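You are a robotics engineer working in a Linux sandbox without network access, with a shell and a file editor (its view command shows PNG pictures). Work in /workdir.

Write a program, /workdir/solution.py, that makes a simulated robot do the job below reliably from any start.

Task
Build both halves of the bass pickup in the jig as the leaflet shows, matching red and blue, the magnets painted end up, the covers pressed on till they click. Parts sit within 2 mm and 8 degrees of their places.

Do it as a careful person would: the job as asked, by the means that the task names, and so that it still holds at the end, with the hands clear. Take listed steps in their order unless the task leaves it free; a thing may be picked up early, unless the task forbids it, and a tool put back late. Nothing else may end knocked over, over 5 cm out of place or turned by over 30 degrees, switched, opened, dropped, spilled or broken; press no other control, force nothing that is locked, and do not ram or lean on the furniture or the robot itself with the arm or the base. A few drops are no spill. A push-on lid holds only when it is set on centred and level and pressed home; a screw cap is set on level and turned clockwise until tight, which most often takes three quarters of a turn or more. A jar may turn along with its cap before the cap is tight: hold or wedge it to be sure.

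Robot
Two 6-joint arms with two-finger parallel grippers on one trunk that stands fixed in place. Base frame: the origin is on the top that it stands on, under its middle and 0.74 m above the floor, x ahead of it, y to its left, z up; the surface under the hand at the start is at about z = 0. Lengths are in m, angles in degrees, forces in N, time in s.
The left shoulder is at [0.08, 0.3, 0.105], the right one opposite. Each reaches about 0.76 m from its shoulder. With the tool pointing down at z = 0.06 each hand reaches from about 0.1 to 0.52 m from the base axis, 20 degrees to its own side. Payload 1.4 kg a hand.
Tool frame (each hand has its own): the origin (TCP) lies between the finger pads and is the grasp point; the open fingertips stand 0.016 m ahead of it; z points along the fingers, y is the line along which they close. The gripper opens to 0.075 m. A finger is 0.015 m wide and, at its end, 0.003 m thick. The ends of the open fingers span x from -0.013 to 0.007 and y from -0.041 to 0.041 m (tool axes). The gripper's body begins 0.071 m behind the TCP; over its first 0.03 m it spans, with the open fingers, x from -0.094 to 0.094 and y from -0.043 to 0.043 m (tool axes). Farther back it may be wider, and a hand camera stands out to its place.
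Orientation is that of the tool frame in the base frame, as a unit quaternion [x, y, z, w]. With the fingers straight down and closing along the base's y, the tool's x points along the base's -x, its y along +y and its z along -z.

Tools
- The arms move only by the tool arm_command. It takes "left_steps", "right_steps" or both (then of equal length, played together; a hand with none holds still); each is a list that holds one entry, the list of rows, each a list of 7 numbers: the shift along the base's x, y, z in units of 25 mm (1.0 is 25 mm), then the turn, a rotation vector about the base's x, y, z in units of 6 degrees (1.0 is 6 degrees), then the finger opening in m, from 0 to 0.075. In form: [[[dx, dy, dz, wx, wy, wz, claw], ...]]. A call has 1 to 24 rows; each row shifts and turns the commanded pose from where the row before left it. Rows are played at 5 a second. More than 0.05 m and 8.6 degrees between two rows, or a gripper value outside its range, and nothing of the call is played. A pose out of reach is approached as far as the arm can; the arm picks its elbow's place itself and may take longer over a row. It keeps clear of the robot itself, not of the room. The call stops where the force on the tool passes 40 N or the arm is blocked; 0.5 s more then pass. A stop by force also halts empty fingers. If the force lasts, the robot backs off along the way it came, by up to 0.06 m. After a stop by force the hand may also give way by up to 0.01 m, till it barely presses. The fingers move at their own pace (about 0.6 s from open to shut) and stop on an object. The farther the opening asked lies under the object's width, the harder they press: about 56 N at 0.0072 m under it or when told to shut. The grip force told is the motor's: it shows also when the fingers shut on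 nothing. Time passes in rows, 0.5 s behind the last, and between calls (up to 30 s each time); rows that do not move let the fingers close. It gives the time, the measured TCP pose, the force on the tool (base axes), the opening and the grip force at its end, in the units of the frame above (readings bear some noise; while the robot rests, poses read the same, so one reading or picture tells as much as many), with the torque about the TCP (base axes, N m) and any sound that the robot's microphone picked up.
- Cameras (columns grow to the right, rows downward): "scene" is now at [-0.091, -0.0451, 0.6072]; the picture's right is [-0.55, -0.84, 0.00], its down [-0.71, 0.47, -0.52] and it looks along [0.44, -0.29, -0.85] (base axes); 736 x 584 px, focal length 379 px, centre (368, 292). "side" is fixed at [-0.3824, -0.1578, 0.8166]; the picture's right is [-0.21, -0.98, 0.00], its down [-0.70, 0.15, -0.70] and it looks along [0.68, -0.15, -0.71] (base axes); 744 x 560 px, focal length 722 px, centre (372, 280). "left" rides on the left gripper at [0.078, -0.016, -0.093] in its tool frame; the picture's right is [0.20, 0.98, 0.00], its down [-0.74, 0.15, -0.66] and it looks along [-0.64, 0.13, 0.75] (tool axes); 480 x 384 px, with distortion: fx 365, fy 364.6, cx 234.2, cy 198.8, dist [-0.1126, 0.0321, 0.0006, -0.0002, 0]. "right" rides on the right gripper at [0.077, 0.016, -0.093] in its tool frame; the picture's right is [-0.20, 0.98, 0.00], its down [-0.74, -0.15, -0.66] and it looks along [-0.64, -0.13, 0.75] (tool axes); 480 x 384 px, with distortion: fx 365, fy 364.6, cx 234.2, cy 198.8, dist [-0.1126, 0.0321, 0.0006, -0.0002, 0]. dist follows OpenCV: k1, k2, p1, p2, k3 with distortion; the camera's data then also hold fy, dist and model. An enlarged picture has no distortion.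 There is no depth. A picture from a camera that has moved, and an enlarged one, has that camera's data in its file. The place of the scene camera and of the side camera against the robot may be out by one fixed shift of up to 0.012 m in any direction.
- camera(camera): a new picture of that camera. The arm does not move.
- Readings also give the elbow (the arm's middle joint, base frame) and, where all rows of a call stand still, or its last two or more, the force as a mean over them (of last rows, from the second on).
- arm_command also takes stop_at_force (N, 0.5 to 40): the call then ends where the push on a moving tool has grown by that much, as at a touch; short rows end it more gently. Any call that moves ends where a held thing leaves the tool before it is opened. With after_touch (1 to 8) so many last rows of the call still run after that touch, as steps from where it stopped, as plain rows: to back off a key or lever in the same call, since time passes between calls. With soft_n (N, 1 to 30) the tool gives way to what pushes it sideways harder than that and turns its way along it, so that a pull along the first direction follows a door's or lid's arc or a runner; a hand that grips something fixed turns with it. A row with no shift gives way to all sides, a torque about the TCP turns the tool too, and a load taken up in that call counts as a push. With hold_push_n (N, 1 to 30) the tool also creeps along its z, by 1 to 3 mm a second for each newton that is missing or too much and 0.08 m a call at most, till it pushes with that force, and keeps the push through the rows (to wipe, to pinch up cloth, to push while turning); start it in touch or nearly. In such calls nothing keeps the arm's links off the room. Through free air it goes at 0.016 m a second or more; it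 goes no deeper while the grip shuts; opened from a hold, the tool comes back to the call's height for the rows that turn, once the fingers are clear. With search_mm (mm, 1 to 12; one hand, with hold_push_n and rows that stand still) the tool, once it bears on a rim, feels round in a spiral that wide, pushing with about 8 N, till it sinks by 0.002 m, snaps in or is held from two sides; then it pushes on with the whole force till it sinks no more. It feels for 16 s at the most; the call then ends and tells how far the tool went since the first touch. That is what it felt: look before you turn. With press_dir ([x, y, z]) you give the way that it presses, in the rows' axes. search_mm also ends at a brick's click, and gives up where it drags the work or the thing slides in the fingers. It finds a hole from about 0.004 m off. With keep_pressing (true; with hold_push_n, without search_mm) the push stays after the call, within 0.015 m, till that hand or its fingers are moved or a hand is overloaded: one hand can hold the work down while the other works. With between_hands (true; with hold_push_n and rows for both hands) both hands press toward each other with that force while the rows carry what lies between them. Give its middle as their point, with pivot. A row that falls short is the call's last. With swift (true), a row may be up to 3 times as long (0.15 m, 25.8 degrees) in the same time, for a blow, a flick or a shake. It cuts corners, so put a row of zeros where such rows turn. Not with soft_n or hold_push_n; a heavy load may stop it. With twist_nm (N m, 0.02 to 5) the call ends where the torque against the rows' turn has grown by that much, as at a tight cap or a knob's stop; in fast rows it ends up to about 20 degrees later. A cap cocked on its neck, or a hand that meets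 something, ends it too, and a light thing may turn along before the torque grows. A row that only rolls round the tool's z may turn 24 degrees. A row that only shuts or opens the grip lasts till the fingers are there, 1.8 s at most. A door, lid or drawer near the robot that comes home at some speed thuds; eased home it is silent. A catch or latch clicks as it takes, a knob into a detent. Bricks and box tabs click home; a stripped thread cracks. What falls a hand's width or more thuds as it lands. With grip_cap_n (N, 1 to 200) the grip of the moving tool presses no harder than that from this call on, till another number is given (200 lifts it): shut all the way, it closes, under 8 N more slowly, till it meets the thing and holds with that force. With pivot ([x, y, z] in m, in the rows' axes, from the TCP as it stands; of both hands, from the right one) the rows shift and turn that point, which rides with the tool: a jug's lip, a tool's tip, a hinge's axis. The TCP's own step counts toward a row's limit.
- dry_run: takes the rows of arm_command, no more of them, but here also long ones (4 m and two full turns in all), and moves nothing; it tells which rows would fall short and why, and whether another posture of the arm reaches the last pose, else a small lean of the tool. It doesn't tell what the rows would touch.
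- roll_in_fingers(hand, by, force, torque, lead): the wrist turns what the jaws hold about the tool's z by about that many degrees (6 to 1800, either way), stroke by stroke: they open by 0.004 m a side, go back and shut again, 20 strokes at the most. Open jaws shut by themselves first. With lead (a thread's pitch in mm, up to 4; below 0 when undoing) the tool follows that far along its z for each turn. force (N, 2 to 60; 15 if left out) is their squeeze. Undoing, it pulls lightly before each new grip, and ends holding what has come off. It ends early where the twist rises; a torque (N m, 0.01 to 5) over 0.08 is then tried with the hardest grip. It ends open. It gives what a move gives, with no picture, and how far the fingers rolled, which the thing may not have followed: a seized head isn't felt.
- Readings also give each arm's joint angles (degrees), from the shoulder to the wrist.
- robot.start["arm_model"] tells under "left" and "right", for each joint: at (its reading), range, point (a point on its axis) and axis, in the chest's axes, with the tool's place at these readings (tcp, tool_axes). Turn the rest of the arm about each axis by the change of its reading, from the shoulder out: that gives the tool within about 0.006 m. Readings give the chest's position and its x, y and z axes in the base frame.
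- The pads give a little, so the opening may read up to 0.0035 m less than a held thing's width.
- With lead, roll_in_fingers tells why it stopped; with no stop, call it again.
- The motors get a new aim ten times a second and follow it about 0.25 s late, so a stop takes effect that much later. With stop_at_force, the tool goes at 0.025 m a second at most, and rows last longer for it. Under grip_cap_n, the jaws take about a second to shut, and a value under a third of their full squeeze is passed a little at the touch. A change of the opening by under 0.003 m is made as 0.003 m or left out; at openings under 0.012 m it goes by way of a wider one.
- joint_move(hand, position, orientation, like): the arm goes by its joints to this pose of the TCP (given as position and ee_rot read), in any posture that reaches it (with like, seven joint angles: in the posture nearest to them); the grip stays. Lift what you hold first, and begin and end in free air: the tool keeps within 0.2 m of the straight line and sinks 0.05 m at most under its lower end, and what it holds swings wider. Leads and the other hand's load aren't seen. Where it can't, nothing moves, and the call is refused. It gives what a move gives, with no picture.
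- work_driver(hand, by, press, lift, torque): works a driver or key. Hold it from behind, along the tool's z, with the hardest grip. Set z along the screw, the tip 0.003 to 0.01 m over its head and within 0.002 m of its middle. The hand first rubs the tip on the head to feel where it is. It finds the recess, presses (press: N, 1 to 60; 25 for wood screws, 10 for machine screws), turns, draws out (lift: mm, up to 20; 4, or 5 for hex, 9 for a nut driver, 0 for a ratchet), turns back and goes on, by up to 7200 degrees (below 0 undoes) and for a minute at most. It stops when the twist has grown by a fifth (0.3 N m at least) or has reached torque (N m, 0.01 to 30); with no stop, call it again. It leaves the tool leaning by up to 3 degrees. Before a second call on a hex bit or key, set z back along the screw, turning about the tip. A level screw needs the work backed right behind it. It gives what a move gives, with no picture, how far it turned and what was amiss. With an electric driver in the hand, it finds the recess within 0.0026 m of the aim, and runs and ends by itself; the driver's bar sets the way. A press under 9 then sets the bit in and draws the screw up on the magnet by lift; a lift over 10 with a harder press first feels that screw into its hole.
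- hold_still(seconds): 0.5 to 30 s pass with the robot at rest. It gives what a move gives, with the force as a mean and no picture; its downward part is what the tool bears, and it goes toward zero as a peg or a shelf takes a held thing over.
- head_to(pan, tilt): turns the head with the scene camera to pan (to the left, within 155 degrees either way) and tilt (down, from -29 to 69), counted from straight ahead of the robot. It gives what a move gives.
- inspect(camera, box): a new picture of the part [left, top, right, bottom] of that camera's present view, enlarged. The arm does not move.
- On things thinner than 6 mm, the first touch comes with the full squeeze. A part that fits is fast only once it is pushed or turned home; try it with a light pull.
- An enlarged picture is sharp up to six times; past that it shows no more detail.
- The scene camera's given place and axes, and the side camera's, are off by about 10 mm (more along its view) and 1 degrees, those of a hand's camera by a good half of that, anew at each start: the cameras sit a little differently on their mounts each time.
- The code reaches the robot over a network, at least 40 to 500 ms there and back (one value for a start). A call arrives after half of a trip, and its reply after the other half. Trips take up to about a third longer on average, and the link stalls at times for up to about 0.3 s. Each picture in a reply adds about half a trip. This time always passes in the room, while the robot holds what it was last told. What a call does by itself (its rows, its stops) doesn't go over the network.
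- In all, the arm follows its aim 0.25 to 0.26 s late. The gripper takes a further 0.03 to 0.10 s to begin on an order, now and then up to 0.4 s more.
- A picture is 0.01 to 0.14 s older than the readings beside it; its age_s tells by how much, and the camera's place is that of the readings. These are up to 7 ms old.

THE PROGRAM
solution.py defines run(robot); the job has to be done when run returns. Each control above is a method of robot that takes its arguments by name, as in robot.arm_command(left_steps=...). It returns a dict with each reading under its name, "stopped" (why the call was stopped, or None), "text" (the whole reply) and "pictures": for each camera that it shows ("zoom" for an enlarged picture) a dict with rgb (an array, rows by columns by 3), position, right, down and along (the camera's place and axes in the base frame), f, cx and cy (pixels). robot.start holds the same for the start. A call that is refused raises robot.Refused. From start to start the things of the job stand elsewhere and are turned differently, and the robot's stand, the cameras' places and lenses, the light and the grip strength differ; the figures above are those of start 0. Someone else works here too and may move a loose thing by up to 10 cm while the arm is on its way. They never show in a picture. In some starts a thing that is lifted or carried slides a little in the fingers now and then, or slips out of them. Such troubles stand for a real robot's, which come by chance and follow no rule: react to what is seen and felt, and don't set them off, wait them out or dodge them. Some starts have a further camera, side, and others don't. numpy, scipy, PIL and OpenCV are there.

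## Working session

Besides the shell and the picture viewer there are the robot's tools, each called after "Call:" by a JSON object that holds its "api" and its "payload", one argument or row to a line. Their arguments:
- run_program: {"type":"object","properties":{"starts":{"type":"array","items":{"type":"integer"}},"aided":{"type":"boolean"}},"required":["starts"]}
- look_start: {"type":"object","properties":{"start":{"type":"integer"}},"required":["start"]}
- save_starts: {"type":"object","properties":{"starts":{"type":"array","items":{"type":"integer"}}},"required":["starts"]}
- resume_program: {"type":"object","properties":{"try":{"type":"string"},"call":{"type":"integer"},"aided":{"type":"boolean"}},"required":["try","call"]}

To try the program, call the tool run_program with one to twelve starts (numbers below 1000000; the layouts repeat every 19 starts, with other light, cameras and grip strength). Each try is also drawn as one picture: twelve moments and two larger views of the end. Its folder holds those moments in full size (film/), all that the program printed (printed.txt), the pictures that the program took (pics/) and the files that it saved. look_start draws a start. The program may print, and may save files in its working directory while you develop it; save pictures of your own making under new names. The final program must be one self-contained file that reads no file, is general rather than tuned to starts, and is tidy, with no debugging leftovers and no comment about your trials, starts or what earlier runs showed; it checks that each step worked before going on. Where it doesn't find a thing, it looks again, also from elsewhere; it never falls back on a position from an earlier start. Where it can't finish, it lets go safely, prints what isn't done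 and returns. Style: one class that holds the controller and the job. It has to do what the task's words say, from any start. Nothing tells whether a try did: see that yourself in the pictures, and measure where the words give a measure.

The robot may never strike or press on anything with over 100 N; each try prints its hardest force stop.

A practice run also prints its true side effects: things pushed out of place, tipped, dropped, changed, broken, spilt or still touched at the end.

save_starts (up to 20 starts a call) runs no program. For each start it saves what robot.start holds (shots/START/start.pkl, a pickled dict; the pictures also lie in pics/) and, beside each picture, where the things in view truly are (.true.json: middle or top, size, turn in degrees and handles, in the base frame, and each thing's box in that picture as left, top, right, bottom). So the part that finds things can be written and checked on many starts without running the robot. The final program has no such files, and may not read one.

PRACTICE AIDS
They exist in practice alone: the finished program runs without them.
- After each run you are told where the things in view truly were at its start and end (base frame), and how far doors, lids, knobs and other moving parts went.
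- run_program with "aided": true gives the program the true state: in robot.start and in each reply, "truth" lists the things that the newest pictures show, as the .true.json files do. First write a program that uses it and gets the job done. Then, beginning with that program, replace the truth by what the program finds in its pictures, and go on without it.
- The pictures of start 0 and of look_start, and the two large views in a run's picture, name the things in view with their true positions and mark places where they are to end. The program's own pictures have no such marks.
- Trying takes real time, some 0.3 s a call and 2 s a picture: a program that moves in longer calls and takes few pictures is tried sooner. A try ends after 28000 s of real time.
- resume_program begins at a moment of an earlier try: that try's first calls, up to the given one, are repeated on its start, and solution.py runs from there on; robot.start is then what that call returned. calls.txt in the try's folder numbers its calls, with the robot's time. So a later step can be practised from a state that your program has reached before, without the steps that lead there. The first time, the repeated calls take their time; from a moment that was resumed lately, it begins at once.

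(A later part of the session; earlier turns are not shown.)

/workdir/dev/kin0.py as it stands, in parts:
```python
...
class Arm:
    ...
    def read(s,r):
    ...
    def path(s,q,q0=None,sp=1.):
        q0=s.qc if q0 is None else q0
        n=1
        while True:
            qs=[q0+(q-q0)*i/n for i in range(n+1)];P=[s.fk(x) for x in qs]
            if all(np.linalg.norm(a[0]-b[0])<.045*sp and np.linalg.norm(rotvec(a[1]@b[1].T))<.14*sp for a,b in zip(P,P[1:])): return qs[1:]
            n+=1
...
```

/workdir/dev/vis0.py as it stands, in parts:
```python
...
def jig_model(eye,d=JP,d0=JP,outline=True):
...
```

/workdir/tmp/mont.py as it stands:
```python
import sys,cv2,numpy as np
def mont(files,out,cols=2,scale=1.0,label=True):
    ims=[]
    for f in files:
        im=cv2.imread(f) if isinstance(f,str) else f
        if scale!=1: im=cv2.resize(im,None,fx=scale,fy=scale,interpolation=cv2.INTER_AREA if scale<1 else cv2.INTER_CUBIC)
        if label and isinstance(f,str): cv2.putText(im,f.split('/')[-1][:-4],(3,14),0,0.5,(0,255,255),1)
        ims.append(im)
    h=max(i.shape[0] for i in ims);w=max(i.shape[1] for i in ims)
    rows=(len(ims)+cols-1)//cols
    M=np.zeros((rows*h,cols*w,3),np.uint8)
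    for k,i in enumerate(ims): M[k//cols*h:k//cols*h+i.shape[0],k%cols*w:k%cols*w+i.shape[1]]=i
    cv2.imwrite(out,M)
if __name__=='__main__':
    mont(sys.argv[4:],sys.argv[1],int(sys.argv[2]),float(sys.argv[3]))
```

View /workdir/tmp/a.png

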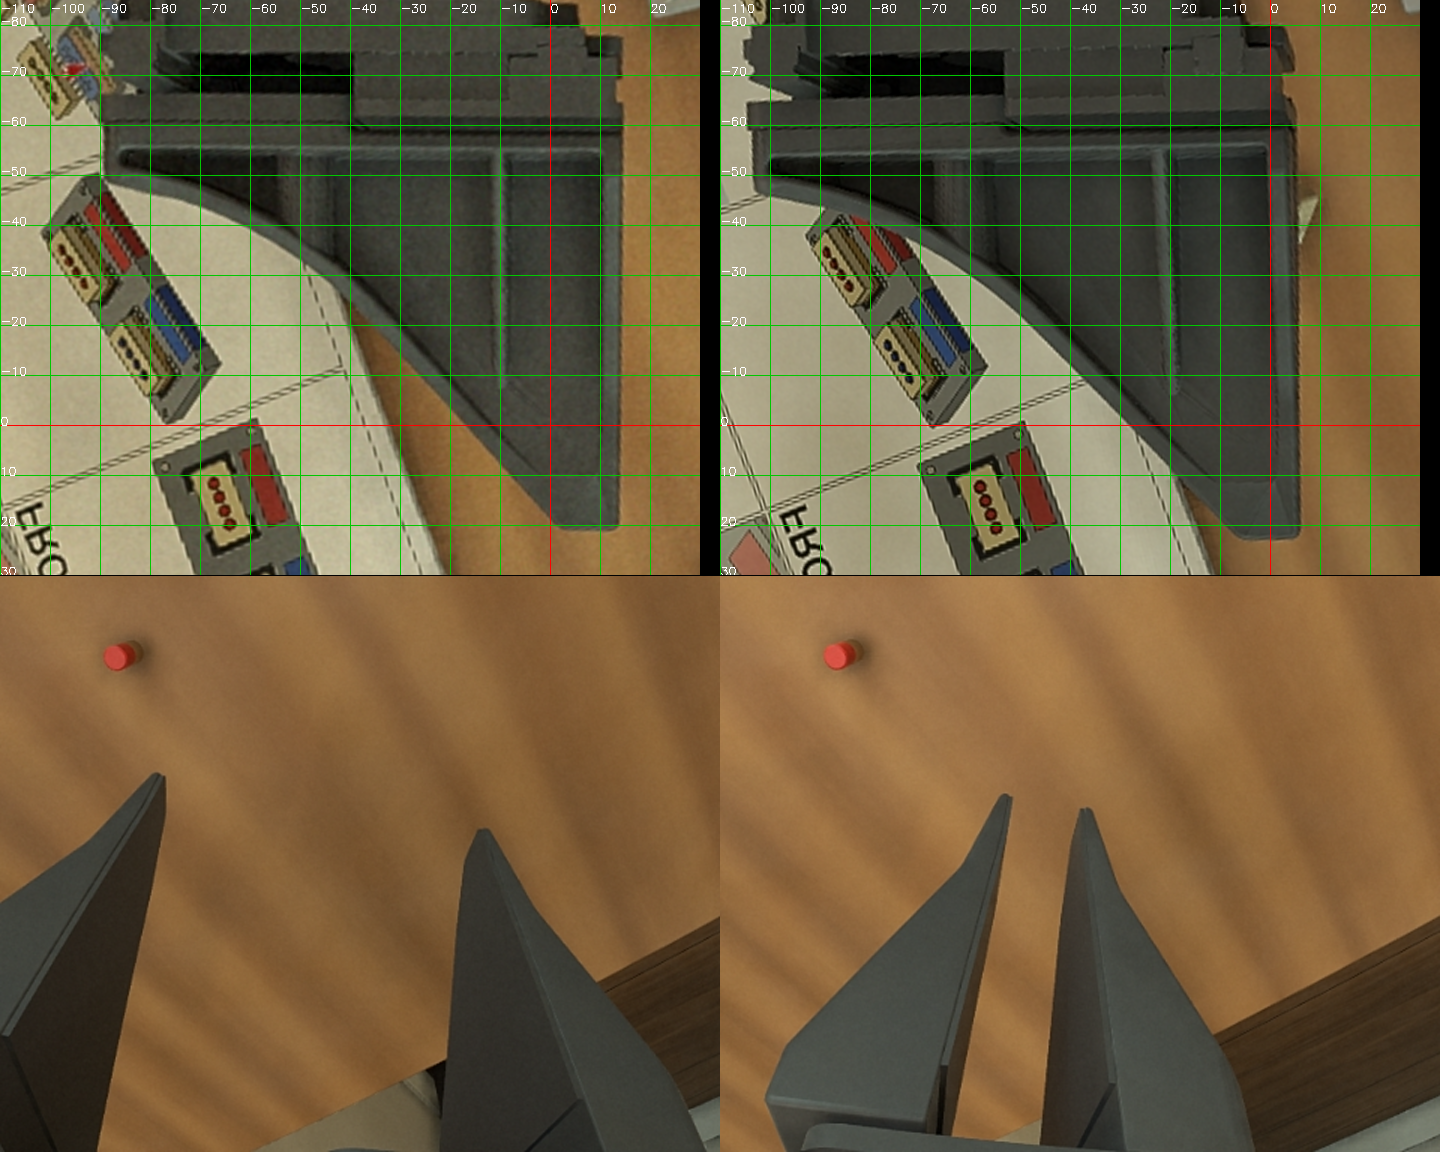

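```bash
cd /workdir; mkdir -p src; cat > src/a_geometry.py <<'E'
"""Builds both halves of the split bass pickup in its jig.

Lengths are in millimetres and angles in radians, except at the calls to the robot.
Poses are 4x4 matrices. A part's frame lies in the middle of its underside, x along its length.
"""
from types import SimpleNamespace

import cv2
import numpy as np
from scipy.optimize import least_squares
from scipy.spatial import ConvexHull
from scipy.spatial.transform import Rotation

DEG = np.pi / 180
inv = np.linalg.inv
norm = np.linalg.norm


# ---------------------------------------------------------------- geometry

def pose(x=0.0, y=0.0, z=0.0, rx=0.0, ry=0.0, rz=0.0):
    """The pose with this position and rotation vector."""
    result = np.eye(4)
    result[:3, :3] = cv2.Rodrigues(np.array([rx, ry, rz], float))[0]
    result[:3, 3] = x, y, z
    return result


def coordinates(frame):
    """Position and rotation vector of a pose."""
    r = frame[:3, :3]
    skew = np.array([r[2, 1] - r[1, 2], r[0, 2] - r[2, 0], r[1, 0] - r[0, 1]]) / 2
    sine, cosine = norm(skew), (np.trace(r) - 1) / 2
    if cosine < -0.9:
        return np.r_[frame[:3, 3], Rotation.from_matrix(r).as_rotvec()]
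    return np.r_[frame[:3, 3], skew * np.arctan2(sine, cosine) / max(sine, 1e-15)]


def apply(frame, points):
    return np.asarray(points, float) @ frame[:3, :3].T + frame[:3, 3]


def raised(frame, height):
    return pose(z=height) @ frame


def heading(frame):
    return np.arctan2(frame[1, 0], frame[0, 0])


def lean(frame):
    """Angle between the frame's z and the vertical."""
    return np.arccos(np.clip(frame[2, 2], -1, 1))


def wrap(angle, period=2 * np.pi):
    return (angle + period / 2) % period - period / 2


def box(half_x, half_y, low, high):
    return np.array([(x, y, z) for x in (-half_x, half_x) for y in (-half_y, half_y) for z in (low, high)], float)


def planes(corners):
    """The bounding planes (outward normal, offset) of a convex body."""
    return np.unique(ConvexHull(corners).equations.round(6), axis=0)


def outside(body, points):
    """How far at least each point lies outside a convex body given by its planes."""
    return (points @ body[:, :3].T + body[:, 3]).max(axis=-1)


def hidden(points, bodies, margin=0.5):
    """Which points (camera frame) lie behind one of the convex bodies."""
    result = np.zeros(len(points), bool)
    for body in bodies:
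        slope = points @ body[:, :3].T
        crossing = (margin - body[:, 3]) / np.where(slope == 0, 1e-9, slope)
        enter = np.where(slope < 0, crossing, 0).max(axis=1)
        leave = np.where(slope >= 0, crossing, 1).min(axis=1)
        result |= enter < np.minimum(leave, 1)
    return result
E
cat > src/b_edges.py <<'E'


# ---------------------------------------------------------------- fitting edge models to pictures
# An edge model has a row for each sample: point, tangent (the inside lies to its left as the
# camera sees it) and the colour direction in which the inside differs (zeros for any).

ANY = np.zeros(3)
DARK = np.array([-0.58, -0.58, -0.58])
REDDER = np.array([0.75, -0.6, -0.15])
BLUER = np.array([-0.65, -0.1, 0.75])


def make_view(picture):
    """A picture with its lens data and the camera pose that the robot reports."""
    axes = np.array([picture["right"], picture["down"], picture["along"]]).T
    rgb = np.asarray(picture["rgb"], np.float32)
    return SimpleNamespace(
        rgb=cv2.GaussianBlur(rgb, (0, 0), 0.8),
        size=np.array(rgb.shape[1::-1]),
        focal=np.array([picture["f"], picture.get("fy", picture["f"])]),
        centre=np.array([picture["cx"], picture["cy"]]) - 0.5,
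        dist=np.array(picture.get("dist", np.zeros(5)), float),
        pose=pose(*np.array(picture["position"]) * 1000, *Rotation.from_matrix(axes).as_rotvec()))


def project(view, points):
    """Pixels of points in the camera frame."""
    depth = np.maximum(points[..., 2], 1.0)
    x, y = np.clip(points[..., 0] / depth, -9, 9), np.clip(points[..., 1] / depth, -9, 9)
    if view.dist.any():
        k1, k2, p1, p2, k3 = view.dist
        r = np.minimum(x * x + y * y, 2.0)
        gain = 1 + r * (k1 + r * (k2 + r * k3))
        x, y = x * gain + 2 * p1 * x * y + p2 * (r + 2 * x * x), y * gain + 2 * p2 * x * y + p1 * (r + 2 * y * y)
    return np.stack([x, y], axis=-1) * view.focal + view.centre


def rays(view, pixels):
    """Directions (camera frame, depth 1) of pixels."""
    flat = (np.reshape(pixels, (-1, 1, 2)) - view.centre) / view.focal
    flat = cv2.undistortPoints(flat, np.eye(3), view.dist)[:, 0]
    return np.c_[flat, np.ones(len(flat))]


def on_plane(view, pixels, height):
    """Where the pixels' rays meet the level plane at that height."""
    along = rays(view, pixels) @ view.pose[:3, :3].T
    return view.pose[:3, 3] + along * (height - view.pose[2, 3]) / np.minimum(along[:, 2:], -1e-3)


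def in_picture(view, pixels, border=4):
    return ((pixels > border) & (pixels < view.size - 1 - border)).all(axis=-1)


def sample(image, pixels):
    pixels = np.asarray(pixels, np.float32)
    return cv2.remap(image, pixels[..., 0], pixels[..., 1], cv2.INTER_LINEAR, borderMode=cv2.BORDER_REPLICATE)


def line_edge(start, end, count, colour=ANY):
    start, end = np.array(start, float), np.array(end, float)
    points = np.linspace(start, end, count + 2)[1:-1]
    return np.c_[points, np.tile(np.r_[(end - start) / norm(end - start), colour], (count, 1))]


def circle_edge(x, radius, z, colour, count=24):
    angle = (np.arange(count) + 0.5) * 2 * np.pi / count
    c, s = np.cos(angle), np.sin(angle)
    return np.c_[x + radius * c, radius * s, np.full(count, z), -s, c, 0 * c, np.tile(colour, (count, 1))]


def rectangle_edge(a, b, z, colour, corner=0.0, spacing=2.0):
    """The straight sides of a rectangle with half sizes a, b and rounded corners."""
    c, d = a - corner, b - corner
    sides = (((-c, -b), (c, -b), c), ((a, -d), (a, d), d), ((c, b), (-c, b), c), ((-a, d), (-a, -d), d))
    return np.vstack([line_edge((*p, z), (*q, z), int(2 * half / spacing), colour) for p, q, half in sides])


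def moved(edges, frame):
    return np.c_[apply(frame, edges[:, :3]), edges[:, 3:6] @ frame[:3, :3].T, edges[:, 6:]]


def facing(edges, eye):
    """Cosine between the line of sight and the upright wall under each sample of a level edge."""
    sight = eye - edges[:, :3]
    return (sight[:, 0] * edges[:, 4] - sight[:, 1] * edges[:, 3]) / norm(sight, axis=1)


def silhouette(top_edges, foot, eye):
    """The outline of an upright prism: its foot where the wall faces the eye, else its top."""
    result = top_edges.copy()
    result[facing(top_edges, eye) > 0, 2] = foot
    return result


def find_edges(view, edges, reach):
    """Seeks each sample (camera frame) across its edge: pixel found, normal, and whether found."""
    pixels = project(view, edges[:, :3])
    along = project(view, edges[:, :3] + 0.1 * edges[:, 3:6]) - pixels
    along /= norm(along, axis=1, keepdims=True) + 1e-12
    across = np.c_[-along[:, 1], along[:, 0]]
    steps = np.arange(-reach - 2, reach + 3)
    line = pixels[:, None] + across[:, None] * steps[:, None]
    profile = sum(sample(view.rgb, line + shift * along[:, None]) for shift in (-1.5, 0, 1.5)) / 3
    change = (profile[:, :-2] - profile[:, 2:]) / 2
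    colour = edges[:, None, 6:]
    score = np.where(colour.any(axis=2), (change * colour).sum(axis=2), norm(change, axis=2))
    middle = score[:, 1:-1]
    peaks = middle * ((middle >= score[:, :-2]) & (middle > score[:, 2:])) * np.exp(-0.5 * (steps[2:-2] / reach) ** 2)
    rows, best = np.arange(len(edges)), peaks.argmax(axis=1)
    before, at, after = (score[rows, best + i] for i in range(3))
    offset = steps[2:-2][best] + np.clip(0.5 * (before - after) / np.minimum(before - 2 * at + after, -1e-6), -1, 1)
    return pixels + across * offset[:, None], across, peaks[rows, best] > 2.5


def fit_edges(views, model, guess, spread, reaches, blockers=(), anchor=None):
    """Fits a thing's pose (camera frame) to the views of one camera position.

    model(eye) gives the edges, spread how far each of the thing's six coordinates may lie from
    the anchor (the guess, unless given), reaches the search distance of each round. The result
    has the pose, its information matrix, the count of matched samples and their share.
    """
    frame, anchor = guess, guess if anchor is None else anchor
    prior = np.diag(np.asarray(spread, float) ** -2)
    nudges = [pose(*(1e-5 * axis)) for axis in np.eye(6)]
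    failed = SimpleNamespace(pose=guess, information=prior, count=0, share=0.0)
    for reach in reaches:
        edges = model(inv(frame)[:3, 3])
        edges = edges[~hidden(apply(frame, edges[:, :3]), blockers)]
        matches, total = [], 0
        for view in views:
            seen = edges[in_picture(view, project(view, apply(frame, edges[:, :3])))]
            if len(seen):
                scale = view.focal[0] / max(np.median(apply(frame, seen[:, :3])[:, 2]), 50)
                pixels, across, found = find_edges(view, moved(seen, frame), int(np.clip(reach * scale, 2, 40)))
                matches.append((view, seen[found, :3], pixels[found], across[found], scale))
                total += len(seen)
        if sum(len(match[1]) for match in matches) < 8:
            return failed
        scales = np.concatenate([np.full(len(match[1]), match[4]) for match in matches])
        noise = np.hypot(0.5, 0.1 * scales)

        def misses(trial):
            return np.concatenate([((project(view, apply(trial, points)) - pixels) * across).sum(axis=1)
                                   for view, points, pixels, across, _ in matches])

        miss = misses(frame)
        slope = np.stack([(misses(frame @ nudge) - miss) / 1e-5 for nudge in nudges], axis=1)
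        for step in range(5):
            width = np.maximum(0.6 * reach * scales * 0.65 ** step, 1.3 * noise)
            weight = 1 / (noise * (1 + (miss / width) ** 2)) ** 2
            information = slope.T @ (slope * weight[:, None]) + prior
            pull = slope.T @ (weight * miss) + prior @ coordinates(inv(anchor) @ frame)
            frame = frame @ pose(*-np.linalg.solve(information, pull))
            miss = misses(frame)
    count = int((np.abs(miss) < 1.6 * noise).sum())
    return SimpleNamespace(pose=frame, information=information, count=count, share=count / total)
E
cat > dev/tools.py <<'E'
import sys,glob,pickle,json,os
sys.path[:0]=['/workdir/tmp','/workdir/dev']
from mont import mont
for _f in sorted(glob.glob('/workdir/src/[a-y]_*.py')): exec(compile(open(_f).read(),_f,'exec'))
np.set_printoptions(precision=2,suppress=True,linewidth=200)
U=np.array([1,1,1,1/DEG,1/DEG,1/DEG])
def drawv(view,items,s=1,blockers=(),crop=None):
    im=cv2.resize(np.clip(view.rgb[:,:,::-1],0,255).astype(np.uint8),None,fx=s,fy=s,interpolation=cv2.INTER_CUBIC)
    cols=[(0,255,0),(255,255,0),(255,0,255),(0,255,255)];al=[]
    for k,(T,model) in enumerate(items):
        P=apply(T,model(inv(T)[:3,3])[:,:3]);P=P[~hidden(P,blockers)]
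        for u in project(view,P):
            cv2.circle(im,tuple(int(x) for x in ((u+.5)*s-.5)*16),12,cols[k%4],-1,cv2.LINE_AA,4);al.append(u*s)
    if crop:
        c=np.clip(np.mean(al,0)-np.array(crop)/2,0,np.array(im.shape[1::-1])-crop).astype(int);im=im[c[1]:c[1]+crop[1],c[0]:c[0]+crop[0]].copy()
    return im
def shape_fit(groups,model,d,keys,reps=3,spread=(50,50,50,.3,.3,.3)):
    """groups: list of dict(items=[(view,arg)],T,anchor); model(eye,d,arg)"""
    from scipy.optimize._numdiff import approx_derivative
    d=dict(d);nk=len(keys)
    for rep in range(reps):
        obs=[]
        for gi,g in enumerate(groups):
            eye=inv(g['T'])[:3,3]
            for v,arg in g['items']:
                e,vis=model(eye,d,arg);e=moved(e,g['T']);px,ac,ok=find_edges(v,e,max(2,(reps-rep)*2))
                obs.append((gi,v,arg,eye,px,ac,ok&vis&in_picture(v,project(v,e[:,:3]))))
        def res(x):
            dd=dict(d,**dict(zip(keys,x)));r=[];Ts=[g['T']@pose(*x[nk+6*i:][:6]/[1,1,1,100,100,100]) for i,g in enumerate(groups)]
            for gi,v,arg,eye,px,ac,ok in obs: r.append(((project(v,apply(Ts[gi],model(eye,dd,arg)[0][:,:3]))-px)*ac).sum(1)[ok])
            return np.concatenate(r+[coordinates(inv(g['anchor'])@T)/spread*.3 for g,T in zip(groups,Ts)])
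        sp=np.zeros((sum(o[-1].sum() for o in obs)+6*len(groups),nk+6*len(groups)));sp[:,:nk]=1;k=0
        for o in obs: sp[k:k+o[-1].sum(),nk+6*o[0]:][:,:6]=1;k+=o[-1].sum()
        for i in range(len(groups)): sp[k+6*i:k+6*i+6,nk+6*i:][:,:6]=1
        jac=lambda x:approx_derivative(res,x,method='2-point',abs_step=1e-4,sparsity=sp).toarray()
        r=least_squares(res,np.r_[[d[k] for k in keys],np.zeros(6*len(groups))],jac=jac,loss='cauchy',f_scale=.5*(reps-rep),max_nfev=15)
        d.update(zip(keys,r.x))
        for i,g in enumerate(groups): g['T']=g['T']@pose(*r.x[nk+6*i:][:6]/[1,1,1,100,100,100])
    print({k:round(float(v),2) for k,v in d.items()},'med',np.median(np.abs(r.fun)).round(3),'inl',(np.abs(r.fun)<.7).mean().round(2))
    return d
E
cat > tmp/fing.py <<'E'
exec(open('/workdir/dev/tools.py').read())
def model(eye,d,gap):
    E=[];V=[]
    for s in (1,-1):
        P=lambda x,t,z:(x,s*(gap/2+t),z)
        inner=s*eye[1]<gap/2-3
        L=[(P(d['x2'],d['t2'],-45),P(d['x1'],d['t1'],-8),20,True),(P(d['x1'],d['t1b'],0),P(d['x0'],d['t0'],14),12,True),(P(7,d['ti'],d['zt']),P(-4,d['ti'],d['zt']),8,inner),(P(d['r0'],d['ti'],13),P(d['r1'],d['ti'],-30),20,inner),(P(7,d['ti']+2,d['ze']),P(7,d['ti'],d['ze']),2,True)]
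        for a,b,n,v in L:
            E.append(line_edge(*((b,a) if s>0 else (a,b)),n,DARK));V+=[v]*n
    return np.vstack(E),np.array(V)
def tool(st,n):
    return pose(*np.array(st[n+'_position'])*1000,*Rotation.from_quat(st[n+'_ee_rot']).as_rotvec())
G=[]
for n in (53,34):
    st,SS=pickle.load(open(f'runs/007_start{n}/shots.pkl','rb'))
    A=inv(make_view(st['pictures']['left']).pose)@tool(st,'left')
    G.append(dict(items=[(make_view(s['pic']),s['gap']*1000) for s in SS if s['tag'][0] in 'fg'],T=A,anchor=A))
d=dict(x2=7,x1=7,x0=7,t2=19,t1=7,t1b=5,t0=2.7,ti=0,zt=16,ze=15.5,r0=-7.7,r1=-46)
def pre(g,d):
    v,gap=[i for i in g['items'] if i[1]>70][-1]
    fs=[fit_edges([v],lambda e:model(e,d,gap)[0],pose(x,y)@g['anchor'],[5,5,5,.01,.01,.01],(5,3,2,1),anchor=g['anchor']) for x in(-5,0,5) for y in(-5,0,5)]
    f=max(fs,key=lambda f:f.count);g['T']=f.pose;return f.share
print([pre(g,d) for g in G])
keys=['t2','t1','t1b','t0','ti','ze','r0','r1']
d=shape_fit(G,model,d,keys,4,[5,5,5,.007,.007,.007])
for i in range(19):
    st=pickle.load(open(f'shots/{i}/start.pkl','rb'))
    for n in ('left','right'):
        v=make_view(st['pictures'][n]);A=inv(v.pose)@tool(st,n);g=dict(items=[(v,75.)],T=A,anchor=A)
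        if pre(g,d)>.75: G.append(g)
print(len(G))
d=shape_fit(G,model,d,keys+['x1','x2'],2,[5,5,5,.007,.007,.007])
C=np.array([np.r_[(inv(g['T'])-inv(g['anchor']))[:3,3],coordinates(inv(g['T'])@g['anchor'])[3:]/DEG] for g in G]);print(C[:2],C.mean(0),C.std(0),np.abs(C).max(0))
mont([drawv(v,[(g['T'],lambda e:(lambda m:m[0][m[1]])(model(e,d,gap)))],1) for g in G[:5] for v,gap in g['items'][-4:-2] or g['items']][:6],'tmp/a.png',3)
E
time python3 tmp/fing.py
```

```text
[0.09243697478991597, 0.14049586776859505]
{'x2': 7.0, 'x1': 7.0, 'x0': 7.0, 't2': 14.17, 't1': 7.8, 't1b': 5.79, 't0': 3.75, 'ti': -3.5, 'zt': 16.0, 'ze': 41.92, 'r0': -3.84, 'r1': -94.27} med 0.417 inl 0.59
2
{'x2': 9.19, 'x1': 7.47, 'x0': 7.0, 't2': 16.23, 't1': 9.12, 't1b': 7.46, 't0': 4.86, 'ti': -4.4, 'zt': 16.0, 'ze': 45.34, 'r0': -10.82, 'r1': -101.72} med 0.516 inl 0.59
[[ -4.6   -2.87  35.17  -5.56   0.14  -0.3 ]
 [-10.27 -18.1   39.03  -7.55  -0.22  -1.26]] [ -7.44 -10.48  37.1   -6.56  -0.04  -0.78] [2.83 7.62 1.93 1.   0.18 0.48] [10.27 18.1  39.03  7.55  0.22  1.26]
real	0m11.232s
user	0m16.540s
sys	0m0.328s
```

View /workdir/tmp/a.png

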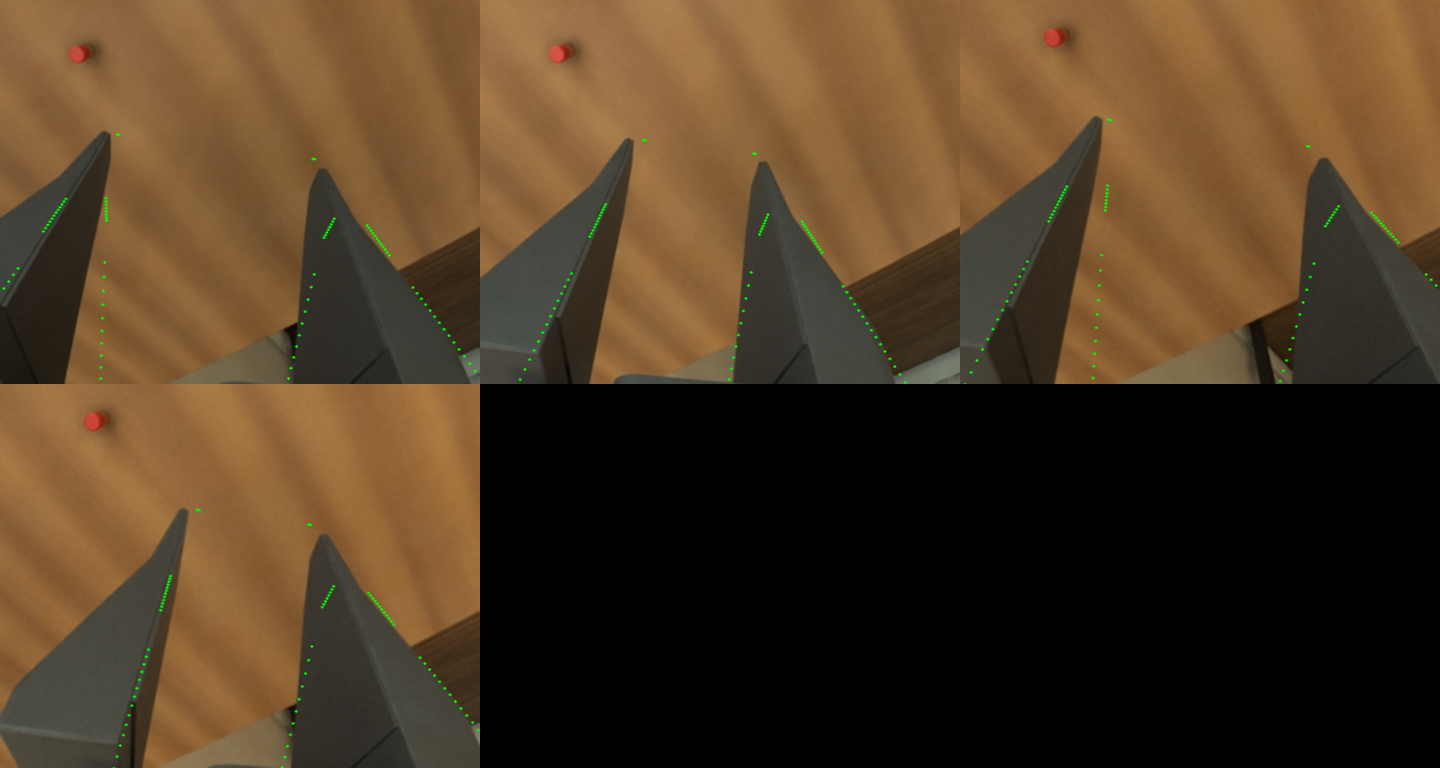

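```bash
cd /workdir; sed -i 's/((b,a) if s>0 else (a,b))/((b,a) if s<0 else (a,b))/' tmp/fing.py; time python3 tmp/fing.py
```

```text
[0.603448275862069, 0.5714285714285714]
{'x2': 7.0, 'x1': 7.0, 'x0': 7.0, 't2': 20.72, 't1': 5.66, 't1b': 5.35, 't0': 2.86, 'ti': 0.31, 'zt': 16.0, 'ze': 14.74, 'r0': -9.53, 'r1': -39.58} med 0.24 inl 0.74
39
{'x2': 9.74, 'x1': 7.89, 'x0': 7.0, 't2': 18.29, 't1': 5.02, 't1b': 4.79, 't0': 2.99, 'ti': 0.52, 'zt': 16.0, 'ze': 14.54, 'r0': -9.29, 'r1': -39.22} med 0.159 inl 0.83
[[-1.85  9.15 -1.09  0.4   0.64  0.28]
 [-6.71 -3.24  3.41  0.42 -0.52  0.21]] [ 0.93  0.39 -0.9   0.05  0.03 -0.06] [5.19 3.71 5.77 0.46 0.43 0.41] [12.7   9.15 13.07  0.88  0.94  1.03]
real	0m20.147s
user	0m28.755s
sys	0m0.363s
```

View /workdir/tmp/a.png

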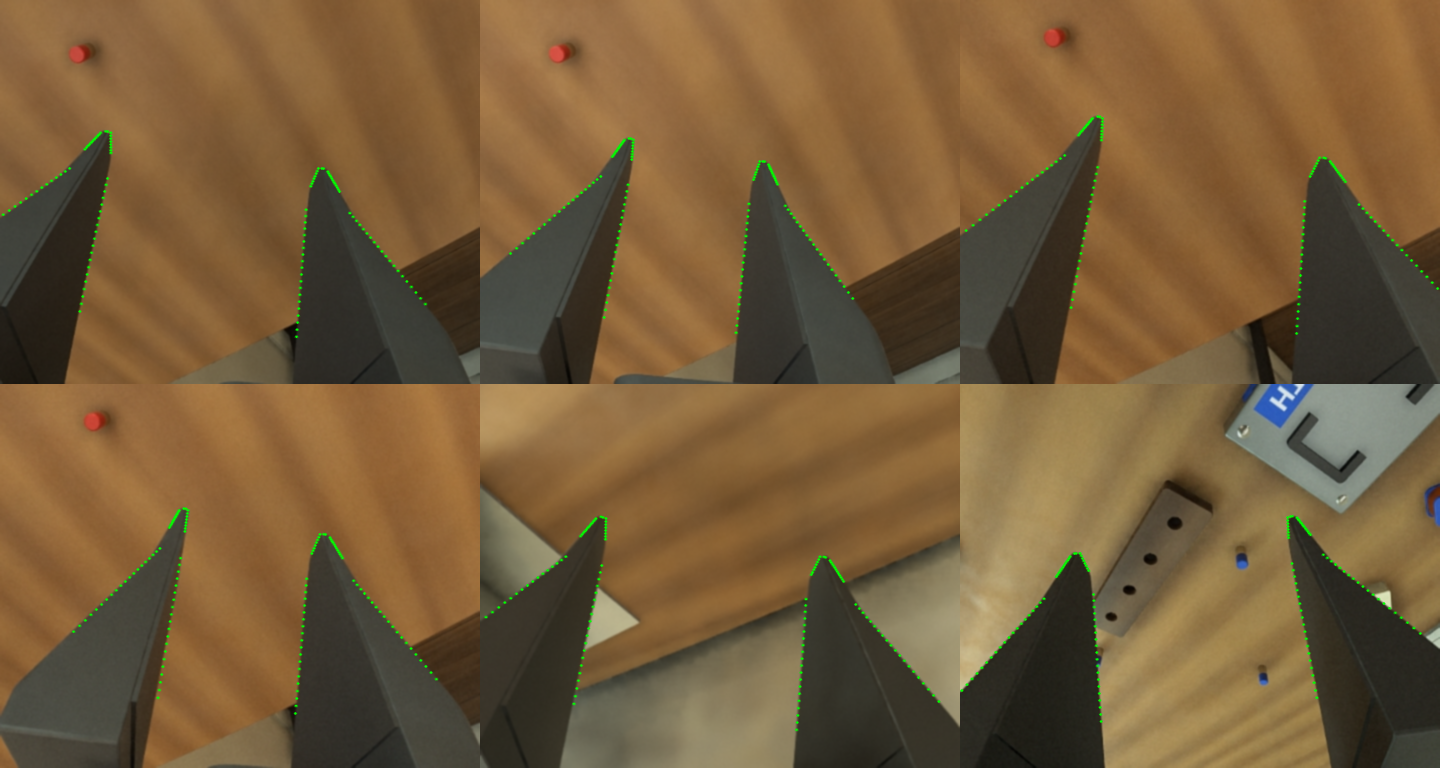

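```bash
cd /workdir; cat > tmp/parts.py <<'E'
exec(open('/workdir/dev/tools.py').read())
S={s['tag']:s for s in pickle.load(open('runs/005_start15/shots.pkl','rb'))}
def init(tag,px,a,b,z):
    v=make_view(S[tag+'z']['pic'])
    ok,r,t=cv2.solvePnP(np.array([(-a,-b,z),(a,-b,z),(a,b,z),(-a,b,z)],float),rays(v,np.array(px,float))[:,:2].copy(),np.eye(3),None,flags=cv2.SOLVEPNP_SQPNP)
    T=pose(*t.ravel(),*r.ravel());return dict(items=[(v,0)],T=T,anchor=T)
def pack(L): return np.vstack([l[0] for l in L]),np.concatenate([np.zeros(len(l[0]),bool)|l[1] for l in L])
def plate(eye,d,_):
    o=rectangle_edge(31,15,8,ANY,2);f=facing(o,eye);i0=facing(rectangle_edge(29,13,8,ANY,1),eye)
    inn=lambda z:rectangle_edge(29,13,z,ANY,1)*[d['a']/29,d['b']/13,*[1]*7]
    return pack([(o,True),(rectangle_edge(31,15,d['z0'],ANY,2),f>.15),(inn(8),i0<-.15),(inn(d['fl']),i0<-.3)])
def holes(eye,d,z,t):
    L=[]
    for k in (-1.5,-.5,.5,1.5):
        f=facing(circle_edge(k*11,4.5,z,DARK),eye)
        L+=[(circle_edge(k*d['p'],d['r'],z,DARK),True)]
        if t: L+=[(circle_edge(k*d['p'],d['r'],z-d['t'],DARK),f<-.35)]
    return L
def cover(eye,d,_):
    o=rectangle_edge(31,15,d['z1'],-DARK,2);f=facing(rectangle_edge(31,15,12,-DARK,2),eye)
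    return pack([(o,f<0),(rectangle_edge(31,15,0,-DARK,2),f>0)]+holes(eye,d,12,1))
def coil(eye,d,_):
    o=rectangle_edge(28,12,14,REDDER,6);f=facing(o,eye)
    return pack([(o,f<0),(rectangle_edge(28,12,0,REDDER,6),f>0),(rectangle_edge(28,12,14-d['t'],-DARK,6),f>0.3)]+holes(eye,d,14,0))
ims=[]
for m,G,d in ((plate,[init('plate',[(166,136),(122,332),(232,353),(299,166)],31,15,8),init('plate2',[(46,265),(268,340),(322,263),(86,170)],31,15,8)],dict(a=29,b=13,fl=3,z0=0)),
  (cover,[init('cover',[(176,143),(127,353),(240,373),(315,177)],31,15,12),init('cover2',[(55,309),(300,346),(335,253),(63,205)],31,15,12)],dict(p=11,r=4.6,t=2,z1=12)),
  (coil,[init('coil',[(62,311),(303,355),(327,277),(80,228)],28,12,14)],dict(p=11,r=4.4,t=1.5))):
    for g in G: g['T']=fit_edges([g['items'][0][0]],lambda e:(lambda x:x[0][x[1]])(m(e,d,0)),g['T'],[9,9,9,.1,.1,.1],(1,.7,.5)).pose
    d=shape_fit(G,m,d,list(d),1);d=shape_fit(G,m,d,list(d),1)
    ims+=[drawv(g['items'][0][0],[(g['T'],lambda e:(lambda x:x[0][x[1]])(m(e,d,0)))],1.7,crop=(490,440)) for g in G]
mont(ims,'tmp/a.png',3)
# brackets, from enlarged pictures
import vis0
def jig(eye,d,_):
    P,N,W=vis0.jig_model(eye/1000,d);return np.c_[P*1000,-N[:,1],N[:,0],0*N[:,0],W*1.5],np.ones(len(P),bool)
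S15={s['tag']:s for s in pickle.load(open('tmp/S15.pkl','rb'))};G=[]
for t in('16','8','0'):
    T=S15['f'+t]['T'].copy();T[:3,3]*=970
    T=fit_edges([make_view(S['f'+t]['pic'])],lambda e:jig(e,vis0.JP,0)[0],T,[9,9,9,.1,.1,.1],(2,1,1)).pose
    G.append(dict(items=[(make_view(S['fz'+t]['pic']),0)],T=T,anchor=T))
shape_fit(G,jig,vis0.JP,['ia','ib','w','h','end'],2,[.05,.05,.01,1e-4,1e-4,1e-4])
E
time python3 tmp/parts.py
```

```text
{'a': 28.63, 'b': 12.55, 'fl': 2.97, 'z0': 0.45} med 0.101 inl 0.97
{'a': 28.62, 'b': 12.55, 'fl': 2.98, 'z0': 0.5} med 0.095 inl 0.99
{'p': 11.5, 'r': 4.73, 't': 2.1, 'z1': 11.74} med 0.085 inl 0.97
{'p': 11.51, 'r': 4.74, 't': 2.11, 'z1': 11.72} med 0.073 inl 0.98
{'p': 11.6, 'r': 4.17, 't': 2.19} med 0.11 inl 0.96
{'p': 11.61, 'r': 4.18, 't': 2.19} med 0.056 inl 0.96
{'nx': 48.0, 'ny': 6.1, 'ia': 31.38, 'ib': 15.47, 'w': 5.6, 'h': 3.76, 'end': 16.96, 'lx': 48.0, 'ly': -31.03, 'la': 31.94, 'lb': 9.0, 'A': 99.2, 'B': 44.53, 'lz': -0.12} med 0.072 inl 0.98
real	0m1.599s
user	0m1.676s
sys	0m0.088s
```

View /workdir/tmp/a.png

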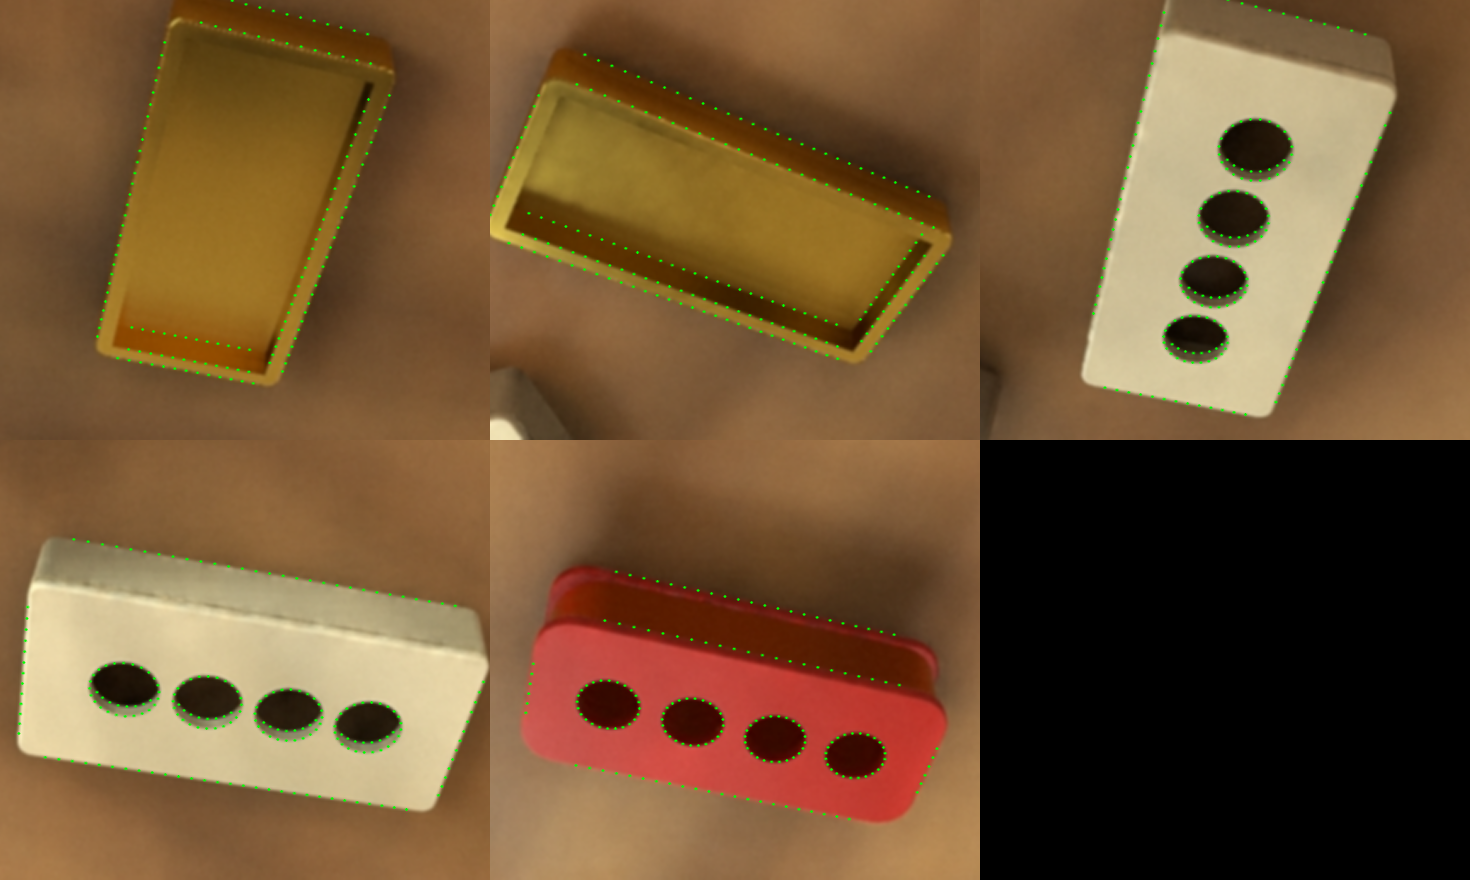

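```bash
cd /workdir; cat > tmp/t.py <<'E'
exec(open('/workdir/dev/tools.py').read())
ims=[]
for i,cam in ((1,'scene'),(2,'scene'),(12,'side'),(9,'side')):
    st=pickle.load(open(f'shots/{i}/start.pkl','rb'));v=make_view(st['pictures'][cam])
    th=json.load(open(f'shots/{i}/pics/000_{cam}.true.json'))['things']
    P=np.array([t['centre'] for t in th if 'box' in t and t['size'][0]<.1])*1000;B=np.array([t['box'] for t in th if 'box' in t and t['size'][0]<.1])
    r=least_squares(lambda x:np.r_[(project(v,apply(inv(v.pose@pose(*x/U)),P))-((B[:,:2]+B[:,2:])/2-.5)).ravel(),x/[10,10,10,1,1,1]*.5],np.zeros(6),loss='soft_l1');C=inv(v.pose@pose(*r.x/U));print(r.x)
    im=st['pictures'][cam]['rgb'][:,:,::-1].copy()
    def poly(P,c=(0,255,0)): cv2.polylines(im,[project(v,apply(C,P)).round().astype(np.int32)],True,c,1)
    for t in th:
        if 'leaf' in t['name']:
            L=pose(t['centre'][0]*1000,t['centre'][1]*1000,rz=t['yaw']*DEG)
            poly(apply(L,[(-210,-96,0),(210,-96,0),(210,96,265),(-210,96,265)]))
            poly(apply(L,[(-400,150,0),(400,150,0)]),(255,0,255))
    a=np.linspace(0,6.28,30);circ=lambda x,y,z,r:np.c_[x+r*np.cos(a),y+r*np.sin(a),0*a+z]
    for c in ((0,0,0,60),(0,0,60,45),(-50,0,200,30),(-90,0,350,30),(60,300,0,50),(60,-300,0,50),(60,300,150,55),(60,-300,150,55)): poly(circ(*c),(255,255,0))
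    ims.append(im)
mont(ims,'tmp/a.png',2)
E
python3 tmp/t.py
```

```text
[-1.09 -6.85  2.77  0.   -0.21 -0.88]
[ 4.57  4.42  6.39 -0.27  0.75  0.74]
[-0.71  9.46  4.86  0.41 -0.25  0.16]
[ 0.64  1.98 18.99 -0.61 -0.4  -0.11]
```

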